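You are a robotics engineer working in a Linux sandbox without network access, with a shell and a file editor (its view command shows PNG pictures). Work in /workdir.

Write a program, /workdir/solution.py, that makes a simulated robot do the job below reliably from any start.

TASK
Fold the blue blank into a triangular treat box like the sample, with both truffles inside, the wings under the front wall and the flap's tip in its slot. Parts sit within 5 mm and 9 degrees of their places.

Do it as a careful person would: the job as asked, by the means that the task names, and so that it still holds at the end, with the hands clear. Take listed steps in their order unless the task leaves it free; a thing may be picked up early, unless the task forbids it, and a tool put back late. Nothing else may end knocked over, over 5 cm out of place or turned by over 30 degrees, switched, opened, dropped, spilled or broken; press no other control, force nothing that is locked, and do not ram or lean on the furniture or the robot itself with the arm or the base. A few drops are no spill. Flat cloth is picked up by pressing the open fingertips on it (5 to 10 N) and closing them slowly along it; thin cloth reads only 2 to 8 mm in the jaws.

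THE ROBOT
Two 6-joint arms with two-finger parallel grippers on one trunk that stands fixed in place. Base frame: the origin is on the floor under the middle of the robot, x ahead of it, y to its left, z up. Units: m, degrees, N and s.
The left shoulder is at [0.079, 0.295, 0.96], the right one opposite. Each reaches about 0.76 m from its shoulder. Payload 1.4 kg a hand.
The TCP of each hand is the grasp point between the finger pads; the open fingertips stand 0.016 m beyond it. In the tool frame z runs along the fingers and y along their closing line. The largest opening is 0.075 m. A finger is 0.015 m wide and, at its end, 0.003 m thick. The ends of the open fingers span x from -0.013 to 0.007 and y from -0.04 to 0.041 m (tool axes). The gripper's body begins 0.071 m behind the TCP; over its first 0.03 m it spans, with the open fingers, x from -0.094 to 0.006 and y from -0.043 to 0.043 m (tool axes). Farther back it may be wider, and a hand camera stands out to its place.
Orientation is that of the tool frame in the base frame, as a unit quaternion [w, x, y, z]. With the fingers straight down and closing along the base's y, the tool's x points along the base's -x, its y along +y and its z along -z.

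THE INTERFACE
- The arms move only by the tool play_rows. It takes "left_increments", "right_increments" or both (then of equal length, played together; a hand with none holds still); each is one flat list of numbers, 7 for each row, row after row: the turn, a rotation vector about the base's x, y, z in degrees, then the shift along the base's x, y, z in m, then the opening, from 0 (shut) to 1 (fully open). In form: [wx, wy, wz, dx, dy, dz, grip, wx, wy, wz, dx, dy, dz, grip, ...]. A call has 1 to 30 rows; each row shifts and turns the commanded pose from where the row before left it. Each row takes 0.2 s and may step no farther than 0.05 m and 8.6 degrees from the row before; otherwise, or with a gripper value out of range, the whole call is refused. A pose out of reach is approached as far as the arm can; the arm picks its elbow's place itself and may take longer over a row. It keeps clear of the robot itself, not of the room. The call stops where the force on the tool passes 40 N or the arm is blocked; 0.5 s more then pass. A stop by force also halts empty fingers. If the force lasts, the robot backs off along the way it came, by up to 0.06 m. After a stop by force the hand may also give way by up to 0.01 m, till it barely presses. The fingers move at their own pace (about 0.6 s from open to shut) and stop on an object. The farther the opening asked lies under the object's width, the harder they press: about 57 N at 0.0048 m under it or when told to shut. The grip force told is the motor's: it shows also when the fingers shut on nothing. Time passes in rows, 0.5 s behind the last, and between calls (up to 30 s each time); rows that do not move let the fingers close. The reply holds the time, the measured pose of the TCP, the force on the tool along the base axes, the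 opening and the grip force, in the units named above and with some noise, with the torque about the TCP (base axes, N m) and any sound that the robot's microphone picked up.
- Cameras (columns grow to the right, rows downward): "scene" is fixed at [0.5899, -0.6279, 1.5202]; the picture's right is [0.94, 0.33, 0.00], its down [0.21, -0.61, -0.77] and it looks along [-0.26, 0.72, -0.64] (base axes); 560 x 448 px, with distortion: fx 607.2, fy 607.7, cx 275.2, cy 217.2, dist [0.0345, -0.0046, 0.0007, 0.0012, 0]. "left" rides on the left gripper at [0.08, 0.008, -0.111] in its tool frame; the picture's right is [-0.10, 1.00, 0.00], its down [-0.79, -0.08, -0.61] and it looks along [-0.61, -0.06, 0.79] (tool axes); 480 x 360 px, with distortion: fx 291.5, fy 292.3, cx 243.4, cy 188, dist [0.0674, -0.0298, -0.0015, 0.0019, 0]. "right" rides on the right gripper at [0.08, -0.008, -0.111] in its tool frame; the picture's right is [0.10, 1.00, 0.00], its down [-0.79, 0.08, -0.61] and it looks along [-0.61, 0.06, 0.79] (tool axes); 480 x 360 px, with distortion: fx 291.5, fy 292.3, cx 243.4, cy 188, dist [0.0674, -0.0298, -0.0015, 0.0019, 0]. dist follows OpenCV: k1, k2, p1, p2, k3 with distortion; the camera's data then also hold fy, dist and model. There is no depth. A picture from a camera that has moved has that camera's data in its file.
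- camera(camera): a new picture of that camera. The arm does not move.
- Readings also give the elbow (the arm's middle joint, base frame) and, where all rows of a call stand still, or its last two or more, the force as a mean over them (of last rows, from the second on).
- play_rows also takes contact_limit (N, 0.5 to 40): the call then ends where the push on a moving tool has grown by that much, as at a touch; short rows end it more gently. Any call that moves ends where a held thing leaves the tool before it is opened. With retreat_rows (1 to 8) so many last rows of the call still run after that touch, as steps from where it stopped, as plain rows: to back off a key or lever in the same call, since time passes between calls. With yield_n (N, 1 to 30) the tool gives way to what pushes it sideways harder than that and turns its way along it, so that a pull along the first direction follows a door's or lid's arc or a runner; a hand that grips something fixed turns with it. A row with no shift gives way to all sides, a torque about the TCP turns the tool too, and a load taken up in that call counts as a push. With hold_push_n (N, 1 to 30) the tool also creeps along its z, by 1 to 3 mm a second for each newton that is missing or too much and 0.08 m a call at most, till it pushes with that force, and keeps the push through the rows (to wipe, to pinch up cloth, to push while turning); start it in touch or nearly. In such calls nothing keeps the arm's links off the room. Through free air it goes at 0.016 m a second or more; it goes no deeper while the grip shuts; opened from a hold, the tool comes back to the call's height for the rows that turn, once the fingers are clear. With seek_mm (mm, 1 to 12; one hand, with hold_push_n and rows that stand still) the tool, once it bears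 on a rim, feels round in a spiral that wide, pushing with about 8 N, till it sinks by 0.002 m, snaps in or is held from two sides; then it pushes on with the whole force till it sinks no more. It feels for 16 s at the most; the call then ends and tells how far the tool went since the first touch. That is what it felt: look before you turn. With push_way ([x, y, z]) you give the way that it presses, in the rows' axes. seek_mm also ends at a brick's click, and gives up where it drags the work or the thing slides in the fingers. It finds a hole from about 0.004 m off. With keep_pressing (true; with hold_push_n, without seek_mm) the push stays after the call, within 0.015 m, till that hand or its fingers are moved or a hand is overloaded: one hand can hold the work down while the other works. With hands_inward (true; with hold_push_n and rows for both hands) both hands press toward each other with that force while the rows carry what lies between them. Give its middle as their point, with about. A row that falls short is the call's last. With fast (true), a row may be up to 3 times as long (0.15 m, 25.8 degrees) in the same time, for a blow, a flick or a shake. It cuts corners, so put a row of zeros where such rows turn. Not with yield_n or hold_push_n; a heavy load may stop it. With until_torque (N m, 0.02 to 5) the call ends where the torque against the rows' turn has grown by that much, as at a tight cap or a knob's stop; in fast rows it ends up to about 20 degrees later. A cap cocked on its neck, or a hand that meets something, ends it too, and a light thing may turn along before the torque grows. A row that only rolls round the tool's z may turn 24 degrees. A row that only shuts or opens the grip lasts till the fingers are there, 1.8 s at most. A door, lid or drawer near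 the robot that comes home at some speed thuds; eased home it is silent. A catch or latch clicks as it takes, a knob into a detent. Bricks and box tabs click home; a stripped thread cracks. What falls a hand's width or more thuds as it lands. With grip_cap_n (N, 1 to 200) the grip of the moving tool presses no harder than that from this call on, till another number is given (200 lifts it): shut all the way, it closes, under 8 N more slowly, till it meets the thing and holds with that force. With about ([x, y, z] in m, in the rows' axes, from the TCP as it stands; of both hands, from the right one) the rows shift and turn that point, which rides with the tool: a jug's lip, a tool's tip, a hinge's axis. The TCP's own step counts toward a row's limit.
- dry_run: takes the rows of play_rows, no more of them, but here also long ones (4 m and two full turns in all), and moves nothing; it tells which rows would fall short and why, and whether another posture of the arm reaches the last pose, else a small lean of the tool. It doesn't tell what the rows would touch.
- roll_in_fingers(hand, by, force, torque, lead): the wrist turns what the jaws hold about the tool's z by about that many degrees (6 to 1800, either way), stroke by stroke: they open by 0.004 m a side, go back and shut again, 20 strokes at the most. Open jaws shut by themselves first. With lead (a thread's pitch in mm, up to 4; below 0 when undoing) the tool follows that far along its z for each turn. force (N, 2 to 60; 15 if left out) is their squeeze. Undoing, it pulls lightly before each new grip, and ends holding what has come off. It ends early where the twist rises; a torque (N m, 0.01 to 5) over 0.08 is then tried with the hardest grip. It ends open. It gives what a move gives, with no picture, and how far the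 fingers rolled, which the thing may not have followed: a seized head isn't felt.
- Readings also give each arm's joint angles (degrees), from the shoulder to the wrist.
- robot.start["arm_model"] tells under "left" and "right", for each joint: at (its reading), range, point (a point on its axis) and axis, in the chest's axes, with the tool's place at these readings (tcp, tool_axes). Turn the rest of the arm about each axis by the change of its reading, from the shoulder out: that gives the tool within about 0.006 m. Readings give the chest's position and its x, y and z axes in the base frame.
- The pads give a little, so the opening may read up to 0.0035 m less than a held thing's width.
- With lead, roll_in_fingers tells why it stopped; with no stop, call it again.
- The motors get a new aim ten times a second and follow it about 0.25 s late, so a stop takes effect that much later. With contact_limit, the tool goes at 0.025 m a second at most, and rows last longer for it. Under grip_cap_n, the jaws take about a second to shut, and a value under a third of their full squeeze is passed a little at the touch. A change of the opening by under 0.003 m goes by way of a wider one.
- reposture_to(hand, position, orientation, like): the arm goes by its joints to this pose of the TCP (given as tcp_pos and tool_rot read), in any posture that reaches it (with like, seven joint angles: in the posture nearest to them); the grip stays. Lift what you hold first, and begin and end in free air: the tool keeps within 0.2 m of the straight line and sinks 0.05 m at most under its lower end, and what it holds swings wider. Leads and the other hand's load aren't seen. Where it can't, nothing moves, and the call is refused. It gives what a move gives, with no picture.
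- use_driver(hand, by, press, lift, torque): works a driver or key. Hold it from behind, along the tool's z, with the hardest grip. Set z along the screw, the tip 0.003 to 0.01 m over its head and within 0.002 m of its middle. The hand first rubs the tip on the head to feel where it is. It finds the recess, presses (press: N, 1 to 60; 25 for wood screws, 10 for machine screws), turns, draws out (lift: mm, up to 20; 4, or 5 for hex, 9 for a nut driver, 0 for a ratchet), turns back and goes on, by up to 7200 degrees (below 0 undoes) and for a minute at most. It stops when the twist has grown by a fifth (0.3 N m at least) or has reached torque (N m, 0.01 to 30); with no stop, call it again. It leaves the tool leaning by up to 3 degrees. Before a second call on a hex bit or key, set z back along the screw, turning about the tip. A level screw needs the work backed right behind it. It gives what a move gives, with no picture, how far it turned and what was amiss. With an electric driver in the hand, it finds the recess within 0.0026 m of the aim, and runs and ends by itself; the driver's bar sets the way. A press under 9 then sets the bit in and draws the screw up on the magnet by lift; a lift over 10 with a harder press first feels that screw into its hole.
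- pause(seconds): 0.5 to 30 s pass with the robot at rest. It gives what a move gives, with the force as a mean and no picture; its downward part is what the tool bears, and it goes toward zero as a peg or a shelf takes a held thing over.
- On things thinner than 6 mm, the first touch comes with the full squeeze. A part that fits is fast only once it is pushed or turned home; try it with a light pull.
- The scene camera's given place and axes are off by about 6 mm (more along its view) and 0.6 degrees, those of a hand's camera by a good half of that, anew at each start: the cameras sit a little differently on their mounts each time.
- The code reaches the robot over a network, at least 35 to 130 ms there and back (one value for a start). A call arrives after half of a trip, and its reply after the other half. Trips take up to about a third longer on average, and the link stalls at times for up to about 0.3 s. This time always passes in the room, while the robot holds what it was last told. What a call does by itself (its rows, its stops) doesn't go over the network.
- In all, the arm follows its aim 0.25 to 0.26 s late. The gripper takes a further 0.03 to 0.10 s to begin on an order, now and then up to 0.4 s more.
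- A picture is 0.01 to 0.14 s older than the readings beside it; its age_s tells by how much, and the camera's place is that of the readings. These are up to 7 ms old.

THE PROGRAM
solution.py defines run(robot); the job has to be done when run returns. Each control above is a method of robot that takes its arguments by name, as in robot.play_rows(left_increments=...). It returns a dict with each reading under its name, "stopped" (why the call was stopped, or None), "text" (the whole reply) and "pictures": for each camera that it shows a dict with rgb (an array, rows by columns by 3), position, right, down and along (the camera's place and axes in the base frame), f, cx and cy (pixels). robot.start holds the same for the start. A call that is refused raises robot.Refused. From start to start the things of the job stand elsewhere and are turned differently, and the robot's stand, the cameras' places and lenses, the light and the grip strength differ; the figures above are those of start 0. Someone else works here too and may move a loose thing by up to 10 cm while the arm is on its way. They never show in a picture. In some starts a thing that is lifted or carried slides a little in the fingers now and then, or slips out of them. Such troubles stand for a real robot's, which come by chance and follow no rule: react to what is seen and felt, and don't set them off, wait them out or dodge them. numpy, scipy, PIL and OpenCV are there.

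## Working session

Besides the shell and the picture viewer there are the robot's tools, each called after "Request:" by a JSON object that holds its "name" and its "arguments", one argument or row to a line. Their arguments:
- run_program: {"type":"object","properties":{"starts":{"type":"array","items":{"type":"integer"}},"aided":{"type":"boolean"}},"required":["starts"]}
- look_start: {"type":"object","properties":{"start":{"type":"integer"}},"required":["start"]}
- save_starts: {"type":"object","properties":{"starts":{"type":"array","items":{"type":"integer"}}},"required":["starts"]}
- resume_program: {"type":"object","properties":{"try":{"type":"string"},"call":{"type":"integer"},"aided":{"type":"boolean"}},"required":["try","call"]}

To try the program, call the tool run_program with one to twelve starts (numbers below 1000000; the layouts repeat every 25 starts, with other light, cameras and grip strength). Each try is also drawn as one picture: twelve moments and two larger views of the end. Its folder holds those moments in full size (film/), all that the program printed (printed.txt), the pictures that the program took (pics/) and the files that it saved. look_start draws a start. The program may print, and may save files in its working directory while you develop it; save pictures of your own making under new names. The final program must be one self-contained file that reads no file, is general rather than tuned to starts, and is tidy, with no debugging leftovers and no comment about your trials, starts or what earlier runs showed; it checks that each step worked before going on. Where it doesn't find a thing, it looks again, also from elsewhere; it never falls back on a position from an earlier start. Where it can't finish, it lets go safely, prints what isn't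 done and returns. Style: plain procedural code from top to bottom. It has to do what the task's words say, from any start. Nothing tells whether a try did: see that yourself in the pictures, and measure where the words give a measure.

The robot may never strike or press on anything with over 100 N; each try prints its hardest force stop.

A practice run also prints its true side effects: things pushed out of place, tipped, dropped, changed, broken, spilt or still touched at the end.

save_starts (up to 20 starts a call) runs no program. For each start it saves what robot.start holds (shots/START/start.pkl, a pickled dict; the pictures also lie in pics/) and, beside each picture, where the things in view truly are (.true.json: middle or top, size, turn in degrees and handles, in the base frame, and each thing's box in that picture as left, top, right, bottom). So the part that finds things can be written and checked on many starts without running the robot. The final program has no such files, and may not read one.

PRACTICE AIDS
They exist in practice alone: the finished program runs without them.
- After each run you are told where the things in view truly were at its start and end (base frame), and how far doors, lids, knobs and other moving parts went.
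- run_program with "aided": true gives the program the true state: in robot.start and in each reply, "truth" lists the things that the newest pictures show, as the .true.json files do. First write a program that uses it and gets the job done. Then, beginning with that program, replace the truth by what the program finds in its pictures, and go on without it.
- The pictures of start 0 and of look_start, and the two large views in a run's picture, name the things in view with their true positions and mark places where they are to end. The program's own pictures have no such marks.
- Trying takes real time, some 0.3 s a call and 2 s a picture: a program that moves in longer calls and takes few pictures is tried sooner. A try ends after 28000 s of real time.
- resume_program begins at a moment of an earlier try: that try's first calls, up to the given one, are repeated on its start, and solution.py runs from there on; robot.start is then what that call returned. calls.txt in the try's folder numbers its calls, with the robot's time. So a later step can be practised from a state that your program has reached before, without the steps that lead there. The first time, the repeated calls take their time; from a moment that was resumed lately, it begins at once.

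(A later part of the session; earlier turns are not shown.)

View /workdir/a.png

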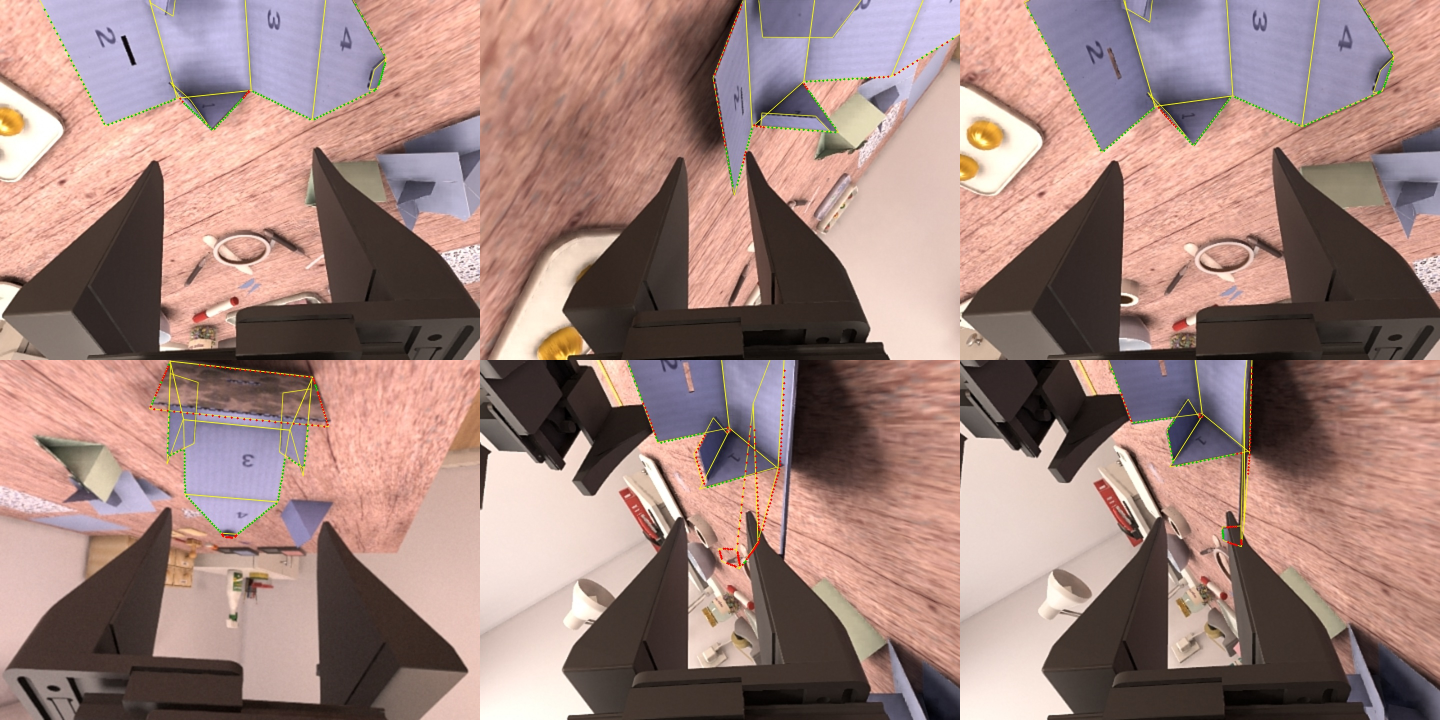

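```bash
cd /workdir; ls; wc -l p2/*.py; cat p2/a_geom.py p2/b_vis.py
```

```text
__pycache__
a.png
an1.py
an2.py
an3.py
an4.py
an5.py
an6.py
an7.py
an8.py
b.png
ba.py
e1.py
e10.py
e11.py
e12.py
e13.py
e14.py
e15.py
e16.py
e17.py
e18.py
e19.py
e2.py
e3.py
e4.py
e5.py
geo.py
kin.py
lib_dev.py
m0.png
m12.png
m18.png
m6.png
mk.sh
mk2.sh
mock.py
mock2.py
mock3.py
obs.pkl
out.sh
p2
parts
pics
rect.py
relook.py
runs
shots
show.py
solution.py
start0
t1.py
top.py
  174 p2/a_geom.py
  135 p2/b_vis.py
  351 p2/c_ctl.py
  349 p2/d_fold.py
  107 p2/d_shut.py
   45 p2/e_job.py
   75 p2/z_dev.py
 1236 total
import cv2
import numpy as np
from scipy.spatial.transform import Rotation

# ---------------------------------------------------------------- geometry
# Lengths are in mm and angles in degrees, except joint angles (radians).


def rot(vector):
    return cv2.Rodrigues(np.asarray(vector, float))[0]


def rotvec(R):
    return Rotation.from_matrix(R).as_rotvec()


def frame(R=np.eye(3), p=(0, 0, 0)):
    T = np.eye(4)
    T[:3, :3], T[:3, 3] = R, p
    return T


def shift(x=0, y=0, z=0):
    return frame(p=(x, y, z))


def turn_x(angle):
    return frame(rot([np.radians(angle), 0, 0]))


def turn_y(angle):
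    return frame(rot([0, np.radians(angle), 0]))


def turn_z(angle):
    return frame(rot([0, 0, np.radians(angle)]))


def inv(T):
    return frame(T[:3, :3].T, -T[:3, :3].T @ T[:3, 3])


def apply(T, points):
    return np.asarray(points, float) @ T[:3, :3].T + T[:3, 3]


def nearest_rotation(M):
    U, _, V = np.linalg.svd(M)
    return U @ V


def gap(A, B):
    """Shift and rotation vector that lead from pose A to pose B."""
    return np.r_[B[:3, 3] - A[:3, 3], rotvec(B[:3, :3] @ A[:3, :3].T)]


def between(A, B, step, turn):
    """Poses from A (left out) to B, at most step and turn apart."""
    d = gap(A, B)
    n = int(np.ceil(max(1, np.linalg.norm(d[:3]) / step, np.degrees(np.linalg.norm(d[3:])) / turn)))
    return [frame(rot(d[3:] * t) @ A[:3, :3], A[:3, 3] + d[:3] * t) for t in np.arange(1, n + 1) / n]


def sin(angle):
    return np.sin(np.radians(angle))


def cos(angle):
    return np.cos(np.radians(angle))


def wrap(angle):
    return (angle + 180) % 360 - 180


# ---------------------------------------------------------------- the blank
# Its frame: origin in the middle of the base, x along the ridge, y toward the back wall.

TABLE = 750.0
CARD = 1.5
# name: parent, a point on the crease, the way the flat panel points from it, flat outline
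PANELS = {
    'base': (None, (0, 0), 0, [(-50, -35), (50, -35), (50, 35), (-50, 35)]),
    'front': ('base', (0, -35), -90, [(-50, -35), (-50, -103), (50, -103), (50, -35)]),
    'back': ('base', (0, 35), 90, [(50, 35), (50, 107.2), (-50, 107.2), (-50, 35)]),
    'flap': ('back', (0, 107.2), 90, [(50, 107.2), (9.05, 151.35), (-9.05, 151.35), (-50, 107.2)]),
    'tip': ('flap', (0, 151.35), 90, [(9.05, 151.35), (5.9, 160.5), (-5.9, 160.5), (-9.05, 151.35)]),
    'right end': ('base', (50, 0), 0, [(50, -33.4), (108.4, 0), (50, 33.4)]),
    'left end': ('base', (-50, 0), 180, [(-50, 33.4), (-108.4, 0), (-50, -33.4)]),
    'right wing': ('right end', (79.3, -16.65), -60, [(55.5, -30.4), (68.8, -47.6), (103, -27.9), (103.15, -2.9)]),
    'left wing': ('left end', (-79.3, -16.65), -120, [(-103.15, -2.9), (-103, -27.9), (-68.8, -47.6), (-55.5, -30.4)]),
}
NAMES = list(PANELS)
FOLDS = NAMES[1:]
PATTERNED = ('front', 'flap')
CREASE = {n: shift(*point, CARD / 2) @ turn_z(way) for n, (_, point, way, _) in PANELS.items()}
OUTLINE = {n: np.c_[v[3], np.full(len(v[3]), CARD / 2)] for n, v in PANELS.items()}


def panel_frames(place, angles):
    """For each panel the transform from the flat blank to the room."""
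    frames = {'base': shift(place[0], place[1], TABLE) @ turn_z(place[2])}
    for n, angle in zip(FOLDS, angles):
        frames[n] = frames[PANELS[n][0]] @ CREASE[n] @ turn_y(-angle) @ inv(CREASE[n])
    return frames


def rest_angle(deepest):
    """Where a crease springs back to from its deepest fold."""
    return max(0.0, 0.61 * (deepest - 18))


def rim_samples():
    """Points along the panels' edges, with each one's panel and its edge's direction."""
    owner, points, along = [], [], []
    for k, n in enumerate(NAMES):
        for a, b in zip(OUTLINE[n], np.roll(OUTLINE[n], -1, 0)):
            length = np.linalg.norm(b - a)
            for s in np.linspace(2.5, length - 2.5, int(length / (1.5 if n == 'tip' else 3.5))):
                owner.append(k)
                along.append((b - a) / length)
                points.append(a + s * along[-1])
    return np.array(owner), np.array(points), np.array(along)


RIM_OWNER, RIM, RIM_ALONG = rim_samples()


# ---------------------------------------------------------------- arm model

JOINTS = [0, 1, 3, 4, 5, 6]
TIP = shift(4, 0, 15)
DOWN = frame(np.diag([-1.0, 1, -1]))


def make_arm(start, hand):
    model, chest = start['arm_model'][hand], np.array(start['chest position'])
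    axes = np.array(model['axis'])[JOINTS]
    side = 1 if hand == 'left' else -1
    camera_axes = [[-0.0975 * side, -0.7871, -0.609], [0.9952, -0.077 * side, -0.0597 * side], [0, -0.612, 0.7908]]
    arm = dict(zero=np.radians(model['at'])[JOINTS], range=np.radians(model['range'])[JOINTS],
               axis=axes / np.linalg.norm(axes, axis=1)[:, None], point=(np.array(model['point'])[JOINTS] + chest) * 1000,
               tool=frame(nearest_rotation(np.array(model['tool_axes']).T), (np.array(model['tcp']) + chest) * 1000) @ TIP,
               mount_read=inv(TIP) @ frame(nearest_rotation(camera_axes), (80, 8 * side, -111)))
    arm['mount'] = arm['mount_read']
    return arm


def forward(arm, q, jacobian=False):
    """Pose of the point between the fingertips."""
    T, axes, points = np.eye(4), [], []
    for axis, point, angle in zip(arm['axis'], arm['point'], q - arm['zero']):
        axes.append(T[:3, :3] @ axis)
        points.append(apply(T, point))
        R = rot(axis * angle)
        T = T @ frame(R, point - R @ point)
    T = T @ arm['tool']
    if jacobian:
        return T, np.vstack([np.cross(axes, T[:3, 3] - points).T, np.transpose(axes)])
    return T


def inverse(arm, pose, q):
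    weight = np.array([1e-3] * 3 + [1] * 3)
    for _ in range(30):
        T, J = forward(arm, q, True)
        error, J = gap(T, pose) * weight, J * weight[:, None]
        if np.abs(error).max() < 1e-6:
            break
        step = np.linalg.solve(J.T @ J + 1e-6 * np.eye(6), J.T @ error)
        q = q + step * min(1, 0.4 / np.abs(step).max())
    return q


# ---------------------------------------------------------------- pictures


def camera_pose(picture):
    axes = np.c_[picture['right'], picture['down'], picture['along']]
    return frame(nearest_rotation(axes), np.array(picture['position']) * 1000)


def project(picture, camera, points):
    local = apply(inv(camera), points)
    x, y = np.moveaxis(local[..., :2] / np.maximum(local[..., 2:], 1), -1, 0)
    k1, k2, p1, p2, _ = picture['dist']
    r2 = np.minimum(x * x + y * y, 2.0)
    radial = 1 + k1 * r2 + k2 * r2 * r2
    return np.stack([picture['f'] * (x * radial + 2 * p1 * x * y + p2 * (r2 + 2 * x * x)) + picture['cx'],
                     picture['fy'] * (y * radial + p1 * (r2 + 2 * y * y) + 2 * p2 * x * y) + picture['cy']], -1)


def rays(picture, camera, pixels):
    K = np.array([[picture['f'], 0, picture['cx']], [0, picture['fy'], picture['cy']], [0, 0, 1]])
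    flat = cv2.undistortPoints(np.asarray(pixels, float).reshape(-1, 1, 2), K, np.array(picture['dist']))[:, 0]
    return np.c_[flat, np.ones(len(flat))] @ camera[:3, :3].T


def sample(image, pixels):
    """Image values at the pixels; NaN outside."""
    grid = pixels.astype(np.float32).reshape(len(pixels), -1, 2)
    values = cv2.remap(image, grid[..., 0], grid[..., 1], cv2.INTER_LINEAR,
                       borderMode=cv2.BORDER_CONSTANT, borderValue=np.nan)
    return values.reshape(pixels.shape[:-1])


def blueness(picture):
    """How much bluer than red each pixel is; NaN on the dark robot."""
    rgb = picture['rgb'].astype(np.float32)
    blue = (rgb[..., 2] - rgb[..., 0]) / (rgb.sum(2) + 30)
    smooth = cv2.GaussianBlur(rgb, (0, 0), 0.8)
    dark = ((smooth.max(2) < 95) & (np.ptp(smooth, axis=2) < 22)).astype(np.uint8)
    dark = cv2.dilate(cv2.morphologyEx(dark, cv2.MORPH_OPEN, np.ones((3, 3), np.uint8)), np.ones((5, 5), np.uint8))
    blue[dark > 0] = np.nan
    return blue


def first_hit(frames, origin, directions):
    """For each ray the first panel it meets (-1: none) and how blue that face is."""
    depth, panel, level = np.full(len(directions), np.inf), np.full(len(directions), -1), np.zeros(len(directions))
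    for k, n in enumerate(NAMES):
        o, d = apply(inv(frames[n]), origin), directions @ frames[n][:3, :3]
        t = (CARD / 2 - o[2]) / (d[:, 2] + 1e-12)
        corner = OUTLINE[n][:, :2]
        side = np.roll(corner, -1, 0) - corner
        offset = (o[:2] + t[:, None] * d[:, :2])[:, None] - corner
        hit = (side[:, 0] * offset[..., 1] >= side[:, 1] * offset[..., 0]).all(1) & (t > 0) & (t < depth)
        depth[hit], panel[hit], level[hit] = t[hit], k, 0.5 if o[2] < 0 and n in PATTERNED else 1
    return panel, level


def rim_points(frames, chosen=slice(None), ahead=0):
    T = np.array([frames[n] for n in NAMES])[RIM_OWNER[chosen]]
    return np.einsum('nij,nj->ni', T[:, :3, :3], RIM[chosen] + ahead * RIM_ALONG[chosen]) + T[:, :3, 3]


def expected_edges(picture, camera, frames):
    """Rim points that should show as a step in blueness: index, pixel, normal toward the less blue side, step."""
    points = rim_points(frames)
    pixels = project(picture, camera, points)
    along = project(picture, camera, rim_points(frames, ahead=0.5)) - pixels
    normal = np.c_[along[:, 1], -along[:, 0]] / (np.linalg.norm(along, axis=1)[:, None] + 1e-9)
    probes = np.concatenate([pixels + k * normal for k in (-3.5, -1, 1, 3.5)])
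    panel, level = (v.reshape(4, -1) for v in first_hit(frames, camera[:3, 3], rays(picture, camera, probes)))
    step = level[1] - level[2]
    good = ((panel[1] == RIM_OWNER) | (panel[2] == RIM_OWNER)) & (level[0] == level[1]) & (level[2] == level[3])
    good &= (step != 0) & (apply(inv(camera), points)[:, 2] > 30)
    good &= ((pixels > 4) & (pixels < np.array(picture['rgb'].shape[1::-1]) - 5)).all(1)
    index = np.nonzero(good)[0]
    return index, pixels[index], normal[index] * np.sign(step[index, None]), np.abs(step[index])


def find_steps(blue, pixels, normal, step, reach):
    """How far along its normal each expected step lies; NaN where there is none."""
    offsets = np.arange(-reach - 3, reach + 3.01, 0.5)
    line = pixels[:, None] + offsets[:, None] * normal[:, None]
    profile = sum(sample(blue, line + k * normal[:, None, ::-1] * [-1, 1]) for k in (-1, 0, 1)) / 3
    windows = np.lib.stride_tricks.sliding_window_view(profile, 13, axis=1)
    drop = np.nan_to_num(windows[..., :6].mean(2) - windows[..., 7:].mean(2), nan=-1)
    best = (drop * (1 - 0.3 * (offsets[6:-6] / reach) ** 2)).argmax(1)
    window, drop = windows[np.arange(len(best)), best], drop[np.arange(len(best)), best]
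    high, low = window[:, :2].mean(1), window[:, -2:].mean(1)
    fine = (((window - low[:, None]) / (high - low + 1e-9)[:, None]).sum(1) - 6.5) / 2
    found = (drop > 0.06 * step) & (best > 0) & (best < len(offsets) - 13) & (np.abs(fine) < 2)
    return np.where(found, offsets[best + 6] + fine, np.nan)


def edge_score(blurred, pixels, normal, reach):
    """How well a blurred picture supports the expected steps, summed over the last axis."""
    drop = sample(blurred, pixels - reach * normal) - sample(blurred, pixels + reach * normal)
    return np.nan_to_num(np.clip(drop / 0.12, -1, 1)).sum(-1)


def fingertip_pixel(picture, guess):
    """The end of the dark finger that points up the picture near guess, or None."""
    zoom, left, top = 6, int(guess[0]) - 32, int(guess[1]) - 28
    grey = picture['rgb'][top:top + 64, left:left + 64].astype(np.float32).mean(2)
    dark, bright = np.percentile(grey[-10:], 8), np.median(grey[:30])
    if bright - dark < 50:
        return None
    mask = cv2.resize(grey, None, fx=zoom, fy=zoom, interpolation=cv2.INTER_CUBIC) < (dark + bright) / 2
    labels = cv2.connectedComponents(cv2.morphologyEx(mask.astype(np.uint8), cv2.MORPH_OPEN, np.ones((11, 11), np.uint8)))[1]
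    mask = labels == np.bincount(labels[-1], minlength=2)[1:].argmax() + 1
    width = mask.sum(1)
    end = np.argmax(width >= 3 * zoom)
    if not (zoom <= end <= 54 * zoom and 4 * zoom < width[end + 2 * zoom] < 10 * zoom):
        return None
    column = np.nonzero(mask[end + zoom:end + 2 * zoom])[1].mean()
    return np.array([left + (column + 0.5) / zoom - 0.5, top + end / zoom - 0.5])


def flat_candidates(picture, camera):
    """Places (x, y, yaw) where a flat blank fits the picture, the best first, each with its score."""
    cell, corner, half = 3, np.array([130, -330]), 60
    x, y = np.meshgrid(corner[0] + cell * np.arange(250), corner[1] + cell * np.arange(290))
    plan = sample(blueness(picture), project(picture, camera, np.stack([x, y, np.full(x.shape, TABLE)], -1)))
    plan = np.nan_to_num(np.clip((plan - 0.015) * 30, -1, 1))
    found = []
    for yaw in range(-180, 180, 4):
        shape = np.zeros((2 * half + 1, 2 * half + 1), np.uint8)
        for outline in OUTLINE.values():
            cv2.fillPoly(shape, [np.round(apply(turn_z(yaw), outline)[:, :2] / cell + half).astype(np.int32)], 1)
        border = cv2.dilate(shape, np.ones((9, 9), np.uint8)) - shape
        scores = cv2.matchTemplate(plan, (shape / shape.sum() - border / border.sum()).astype(np.float32) / 2, cv2.TM_CCORR)
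        row, column = np.unravel_index(scores.argmax(), scores.shape)
        found.append((float(scores.max()), (*(corner + cell * (np.array([column, row]) + half)), yaw)))
    return sorted(found, reverse=True)
```

```bash
cd /workdir; cat p2/c_ctl.py
```

```text
# ---------------------------------------------------------------- moving the arms

HANDS = ('left', 'right')
FULL_OPENING = 75.0
FRICTION = np.radians([0.38, 1.3, 0.68, 0.95, 0.8, 0.72])  # how far a moving joint trails its command
SAG = np.radians([0, -0.3, 0, -0.1, 0, 0])
STIFFNESS = np.array([80, 80, 80, 10, 10, 10]) * 1000.0  # N mm per radian
# corners of the gripper's body and camera, from the fingertips
BULK = [(x, y, z) for y in (-43, 43) for x, z in ((-98, -86), (2, -86), (-98, -130))] + [(96, -30, -120), (96, 30, -120)]

# The estimate: both arms' joint errors, the blank's place and its crease angles.
ERRORS = {'left': slice(0, 6), 'right': slice(6, 12)}
PLACE = slice(12, 15)
ANGLES = slice(15, 23)
SLOT_OF = {n: 15 + k for k, n in enumerate(FOLDS)}

state = {}


class Trouble(Exception):
    """A step did not work."""


class Slipped(Trouble):
    """The jaws lost their hold."""


def read_arm(reply, hand):
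    arm = state[hand]
    w, x, y, z = reply[hand + '_tool_rot']
    pose = frame(Rotation.from_quat([x, y, z, w]).as_matrix(), np.array(reply[hand + '_tcp_pos']) * 1000) @ TIP
    arm['q'] = inverse(arm, pose, np.radians(reply[hand + '_joint angles'])[JOINTS])
    arm['width'], arm['squeeze'] = reply[hand + '_width'] * 1000, reply[hand + '_gripper_force']
    arm['torque'] = np.array(reply[hand + '_torque'])


def set_up(robot):
    state.update(robot=robot, estimate=np.zeros(23), sounds='', doubt={},
                 covariance=np.diag(np.array([1, 1.5, 1.5, 3, 3, 3] * 2 + [15, 15, 3] + [0.3] * 8) ** 2))
    for hand in HANDS:
        arm = state[hand] = make_arm(robot.start, hand)
        read_arm(robot.start, hand)
        arm.update(command=arm['q'], aim=arm['q'], way=np.zeros(6), press=0, opening=FULL_OPENING, seen=False)


def errors(hand):
    return np.radians(state['estimate'][ERRORS[hand]])


def tip_pose(hand, key='q'):
    return forward(state[hand], state[hand][key] + errors(hand))


def joints_for(hand, pose, near):
    return inverse(state[hand], pose, near + errors(hand)) - errors(hand)


def heading(hand, point):
    """Direction and distance from the arm's shoulder to a point."""
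    x, y = (point[:2] - state[hand]['point'][0][:2])
    return np.degrees(np.arctan2(y, x)), np.hypot(x, y)


def leeway(hand, poses):
    """The least room, in degrees to a joint limit or mm of the gripper's body to the table, along the poses."""
    arm, room = state[hand], np.inf
    way, _ = heading(hand, poses[0][:3, 3])
    q = np.radians([way, 40, 70, 70, 90, 0])
    for pose in between(forward(arm, q), poses[0], 200, 30)[:-1]:
        q = joints_for(hand, pose, q)
    for pose in poses:
        q = joints_for(hand, pose, q)
        if np.abs(gap(forward(arm, q + errors(hand)), pose)).max() > 0.05:
            return -90
        limits = np.degrees(np.r_[q - arm['range'][:, 0], arm['range'][:, 1] - q])
        room = min(room, limits.min(), np.degrees(q[2]) - 15, apply(pose, BULK)[:, 2].min() - TABLE - 5)
    return room


def choose(hand, poses_for, options, what):
    """The first option whose poses leave the arm good room, else the roomiest."""
    best, most = None, 4
    for option in options:
        room = leeway(hand, poses_for(option))
        if room >= 10:
            return option
        if room > most:
            best, most = option, room
    if best is None:
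        raise Trouble('%s is out of reach' % what)
    return best


def play(rows_of, still=2, cap=200):
    """Send each hand its rows (joint command, opening), then some rows that stand still."""
    numbers = {hand: [] for hand in rows_of}
    for k in range(max(map(len, rows_of.values())) + still):
        steps = {}
        for hand, rows in rows_of.items():
            arm = state[hand]
            before = forward(arm, arm['command']) @ inv(TIP)
            arm['command'], arm['opening'] = rows[min(k, len(rows) - 1)]
            d = gap(before, forward(arm, arm['command']) @ inv(TIP))
            steps[hand] = np.r_[np.degrees(d[3:]), d[:3] / 1000]
        parts = 1 + int(max(max(np.linalg.norm(s[:3]) / 8.4, np.linalg.norm(s[3:]) / 0.048) for s in steps.values()))
        for hand, s in steps.items():
            numbers[hand] += [[*(s / parts), np.clip(state[hand]['opening'] / FULL_OPENING, 0, 1)]] * parts
    count = len(numbers[hand])
    for chunk in np.array_split(np.arange(count), -(-count // 30)):
        reply = state['robot'].play_rows(**{hand + '_increments': np.array(rows)[chunk].ravel().tolist()
                                            for hand, rows in numbers.items()}, grip_cap_n=cap)
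        for hand in HANDS:
            read_arm(reply, hand)
        state['sounds'] += reply['text'] if 'click' in reply['text'] else ''
        stop = reply['stopped'] or ('out of reach' in reply['text'] and 'short of its aim')
        if stop:
            for hand in rows_of:
                state[hand].update(command=state[hand]['q'], aim=state[hand]['q'], press=0)
            raise (Slipped if 'held thing' in stop else Trouble)('the arm was ' + stop)


def plan(hand, poses, opening=None, press=0, step=20, turn=5):
    """Rows through the poses, leading the joints by their friction and by the downward press (N).

    A press is taken off before the hand moves, and put on gently at the first pose."""
    arm, rows = state[hand], []

    def add(width):
        lead = SAG + FRICTION * arm['way'] - forward(arm, arm['aim'], True)[1][2] * arm['press'] / STIFFNESS
        rows.append((arm['aim'] + lead, width))

    openings = np.broadcast_to(arm['opening'] if opening is None else opening, len(poses))
    previous = arm['q']
    if press < arm['press']:
        arm['press'] = press
        add(arm['opening'])
    for pose, width in zip(poses, openings):
        for point in between(tip_pose(hand, 'aim'), pose, step, turn):
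            q = joints_for(hand, point, arm['aim'])
            if (q < arm['range'][:, 0] + 0.03).any() or (q > arm['range'][:, 1] - 0.03).any() or q[2] < 0.2:
                raise Trouble('a pose is out of the %s arm\'s reach' % hand)
            arm['way'] = np.clip(arm['way'] + (q - previous) / np.radians(0.12), -1, 1)
            arm['aim'] = previous = q
            add(width)
        while arm['press'] < press:
            arm['press'] = min(press, arm['press'] + np.clip(arm['press'], 2, 6))
            add(width)
    return rows


def move(hand, *poses, still=2, cap=200, **how):
    play({hand: plan(hand, list(poses), **how)}, still, cap)


def settle(hand, tolerance=0.8):
    """Work the joints up to their aim, in free air."""
    arm = state[hand]
    for _ in range(4):
        T, J = forward(arm, arm['q'], True)
        if np.linalg.norm(gap(T, forward(arm, arm['aim']))[:3]) < tolerance:
            return
        missing, lag = arm['aim'] - arm['q'], arm['command'] - arm['q'] - SAG
        arm['way'] = np.sign(missing) * (np.abs(missing) * np.linalg.norm(J[:3], axis=0) > tolerance / 3)
        lead = arm['aim'] + arm['way'] * np.maximum(0.9 * FRICTION, arm['way'] * lag)
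        play({hand: [(np.where(arm['way'], lead, arm['q'] + lag / 2) + SAG, arm['opening'])]})


def grip(hand, opening, still=3, cap=200):
    play({hand: [(state[hand]['command'], opening)]}, still, cap)


def eased(hand, pose):
    """The pose, its fingers tilted away from the shoulder as far as the arm's reach needs."""
    spot = shift(*pose[:3, 3]) @ turn_z(heading(hand, pose[:3, 3])[0])
    tilts = [spot @ turn_y(-tilt) @ inv(spot) @ pose for tilt in range(0, 61, 4)]
    return choose(hand, lambda tilted: [tilted], tilts, 'a pose')


def travel(hand, pose, opening=None):
    """Go to a pose by way of the free air over the blank."""
    arm, rows, height = state[hand], [], free_height()
    for k, stop in enumerate((tip_pose(hand, 'aim'), pose)):
        above = eased(hand, shift(z=max(0, TABLE + height - stop[2, 3])) @ stop)
        q = arm['aim']
        for point in between(tip_pose(hand, 'aim'), above, 100, 20):
            q = joints_for(hand, eased(hand, point) if k else point, q)
        stops = np.linspace(arm['aim'], q, 2 + int(np.degrees(np.abs(q - arm['aim']).max()) / 7))[1:]
        rows += plan(hand, [forward(arm, joints + errors(hand)) for joints in stops], opening if k else None, step=45, turn=8)
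    play({hand: rows + plan(hand, [pose], opening, step=25, turn=7)})


def upright(hand, point, tilt):
    """A pose at the point, the fingers tilted away from the shoulder."""
    return shift(*point) @ turn_z(heading(hand, np.array(point))[0]) @ turn_y(-tilt) @ DOWN


def park(hand):
    travel(hand, upright(hand, (340, 400 if hand == 'left' else -400, TABLE + 190), 0), FULL_OPENING)


# ---------------------------------------------------------------- keeping track of the blank


def blank():
    return panel_frames(state['estimate'][PLACE], state['estimate'][ANGLES])


def angle_of(name):
    return state['estimate'][SLOT_OF[name]]


def height_of(name):
    """How high a panel reaches over the table."""
    return apply(blank()[name], OUTLINE[name])[:, 2].max() - TABLE


def free_height():
    return max(90, max(map(height_of, NAMES)) + 30)


def crease(name):
    """Frame on a crease: x along the parent's plane toward the panel, y along the crease, z off the inner face."""
    return blank()[PANELS[name][0]] @ CREASE[name]


def expect(name, angle, spread):
    """Note the angle that a crease should have now, and how unsure that is."""
    k = SLOT_OF[name]
    state['estimate'][k] = angle
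    state['covariance'][k, :] = state['covariance'][:, k] = 0
    state['covariance'][k, k] = 0.3 ** 2
    state['doubt'][name] = spread


def may_have_moved(distance, turn):
    state['doubt']['place'] = np.maximum(state['doubt'].get('place', 0), (distance, turn))


def calibrate_camera(hand, picture):
    """Find the camera's place on the hand from the fully open fingertips."""
    arm = state[hand]
    ends = np.array([[2, -39.3, 0], [2, 39.3, 0]])
    pixels = [fingertip_pixel(picture, guess) for guess in project(picture, arm['mount_read'], ends)]
    if pixels[0] is None or pixels[1] is None:
        return False
    d = rays(picture, arm['mount_read'], pixels)
    depth = np.linalg.lstsq(np.c_[-d[0], d[1]], ends[1] - ends[0], rcond=None)[0]
    arm['mount'] = frame(arm['mount_read'][:3, :3], ends.mean(0) - depth @ d / 2)
    return True


def search(picture, blue, view, estimate, doubt):
    """Scan the doubtful place and angles for the best match with the picture."""
    known = np.isfinite(blue).astype(np.float32)
    blurred = cv2.GaussianBlur(np.nan_to_num(blue), (0, 0), 2) / (cv2.GaussianBlur(known, (0, 0), 2) + 1e-6)
    blurred[known == 0] = np.nan
    estimate = estimate.copy()
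    distance, turn = doubt['place']
    cell = max(2.5, distance / 12)
    grid = np.stack(np.meshgrid(*[np.arange(-distance, distance + 0.1, cell)] * 2), -1).reshape(-1, 2)
    trials = []
    for yaw in np.linspace(-turn, turn, 1 + 2 * int(np.ceil(turn / 2.5))):
        camera, frames = view(estimate + np.eye(23)[14] * yaw)
        index, _, normal, _ = expected_edges(picture, camera, frames)
        if len(index):
            pixels = project(picture, camera, rim_points(frames, index) + np.c_[grid, np.zeros(len(grid))][:, None])
            scores = edge_score(blurred, pixels, normal, 2 + cell)
            trials.append((scores.max(), *grid[scores.argmax()], yaw))
    if trials:
        estimate[PLACE] += max(trials)[1:]
    for name in FOLDS:
        if doubt[name] > 4:
            trials, now = [], estimate[SLOT_OF[name]]
            for change in np.arange(-3, max(110, now + 20), 6 if name == 'tip' else 3) - now:
                _, pixels, normal, _ = expected_edges(picture, *view(estimate + np.eye(23)[SLOT_OF[name]] * change))
                score = edge_score(blurred, pixels, normal, 3) - len(pixels) * 0.3 if len(pixels) else 0
                trials.append((score - 2 * np.log1p((change / doubt[name]) ** 2), change))
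            estimate[SLOT_OF[name]] += max(trials)[1]
    return estimate


def fit_picture(hand, picture, doubt):
    """The estimate and covariance that fit the picture, and per panel how many plain edge points match and show."""
    arm, blue, prior = state[hand], blueness(picture), state['estimate']
    q = inverse(arm, camera_pose(picture) @ inv(arm['mount_read']), arm['q'])
    drift = np.zeros(23)
    drift[ERRORS[hand]] = np.array([0.15, 0.15, 0.15, 0.6, 0.4, 0.3]) * doubt.get('arm', 1)
    drift[PLACE] = np.array(doubt['place'])[[0, 0, 1]] / 2 if 'place' in doubt else 0.2
    drift[ANGLES] = [doubt.get(n, 0.5) for n in FOLDS]
    information = np.linalg.inv(state['covariance'] + np.diag(drift ** 2))

    def view(x):
        return forward(arm, q + np.radians(x[ERRORS[hand]])) @ arm['mount'], panel_frames(x[PLACE], x[ANGLES])

    def across(x):
        camera, frames = view(x)
        return (project(picture, camera, rim_points(frames, index[found])) * normal[found]).sum(1)

    def seen_from_camera(x):
        camera, frames = view(x)
        return (inv(camera) @ frames['base'])[:3, 3]

    J = np.stack([seen_from_camera(prior + d) - seen_from_camera(prior) for d in np.eye(23) * 0.01], 1) / 0.01
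    blur = np.sqrt(np.trace(J @ state['covariance'] @ J.T)) + 2 * (doubt.get('arm', 1) - 1)
    scan = np.maximum(doubt.get('place', 0), np.clip((2 * blur, blur / 2), (2.5, 1), (45, 10)))
    unsure = np.hypot(np.sqrt(np.diag(state['covariance'])), drift)[ANGLES]
    x = search(picture, blue, view, prior, dict(zip(FOLDS, unsure), place=scan))
    prior = np.r_[prior[:ANGLES.start], x[ANGLES]]
    for reach in (20, 14, 9, 6, 4, 3, 3)[2 if blur < 4 and scan[0] < 40 else 0:]:
        index, pixels, normal, step = expected_edges(picture, *view(x))
        offset = find_steps(blue, pixels, normal, step, reach) if len(index) else np.zeros(0)
        found = np.isfinite(offset)
        if found.sum() < 20:
            return None
        here = across(x)
        J = np.stack([across(x + d) - here for d in np.eye(23) * 0.01], 1) / 0.01
        change = np.zeros(23)
        for _ in range(5):
            miss = offset[found] - J @ change
            weight = step[found] ** 2 / (1 + (miss * 4 / reach) ** 2) / (reach / 1.5) ** 2
            change = np.linalg.solve(information + (J.T * weight) @ J, (J.T * weight) @ offset[found] + information @ (prior - x))
        x = x + change
    plain = (step == 1) & np.isfinite(sample(blue, pixels + 4 * normal) + sample(blue, pixels - 4 * normal))
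    matched = np.bincount(RIM_OWNER[index[found][plain[found] & (np.abs(miss) < 1.5)]], minlength=len(NAMES))
    shown = np.bincount(RIM_OWNER[index[plain]], minlength=len(NAMES))
    state['fits'] = state.get('fits', []) + [dict(x=x, view=view(x), picture=picture, blur=blur, pixels=pixels, found=found, miss=miss, matched=matched, shown=shown)]
    return dict(estimate=x, covariance=np.linalg.inv(information + (J.T * weight) @ J), matched=matched, shown=shown)


def look(hand):
    """Fit the blank to a new picture of the hand's camera and update the estimate; False if it does not fit."""
    arm, picture = state[hand], state['robot'].camera(camera=hand)['pictures'][hand]
    if not arm['seen'] and arm['width'] > FULL_OPENING - 2 and not calibrate_camera(hand, picture):
        return False
    for doubt in (state['doubt'], {**state['doubt'], 'arm': 5}):
        fit = fit_picture(hand, picture, doubt)
        if fit is None:
            continue
        astray = [n for n, matched, shown in zip(NAMES, fit['matched'], fit['shown']) if shown > 2 * matched + 3 and n in FOLDS]
        again = astray and fit_picture(hand, picture, {**doubt, **dict.fromkeys(astray, 25)})
        if again and (2 * again['matched'] - again['shown']).sum() > (2 * fit['matched'] - fit['shown']).sum() + 6:
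            fit = again
        if fit['matched'].sum() >= max(25, 0.75 * fit['shown'].sum()):
            break
    else:
        return False
    state.update(estimate=fit['estimate'], covariance=fit['covariance'], doubt={})
    arm['seen'] = True
    return True
```

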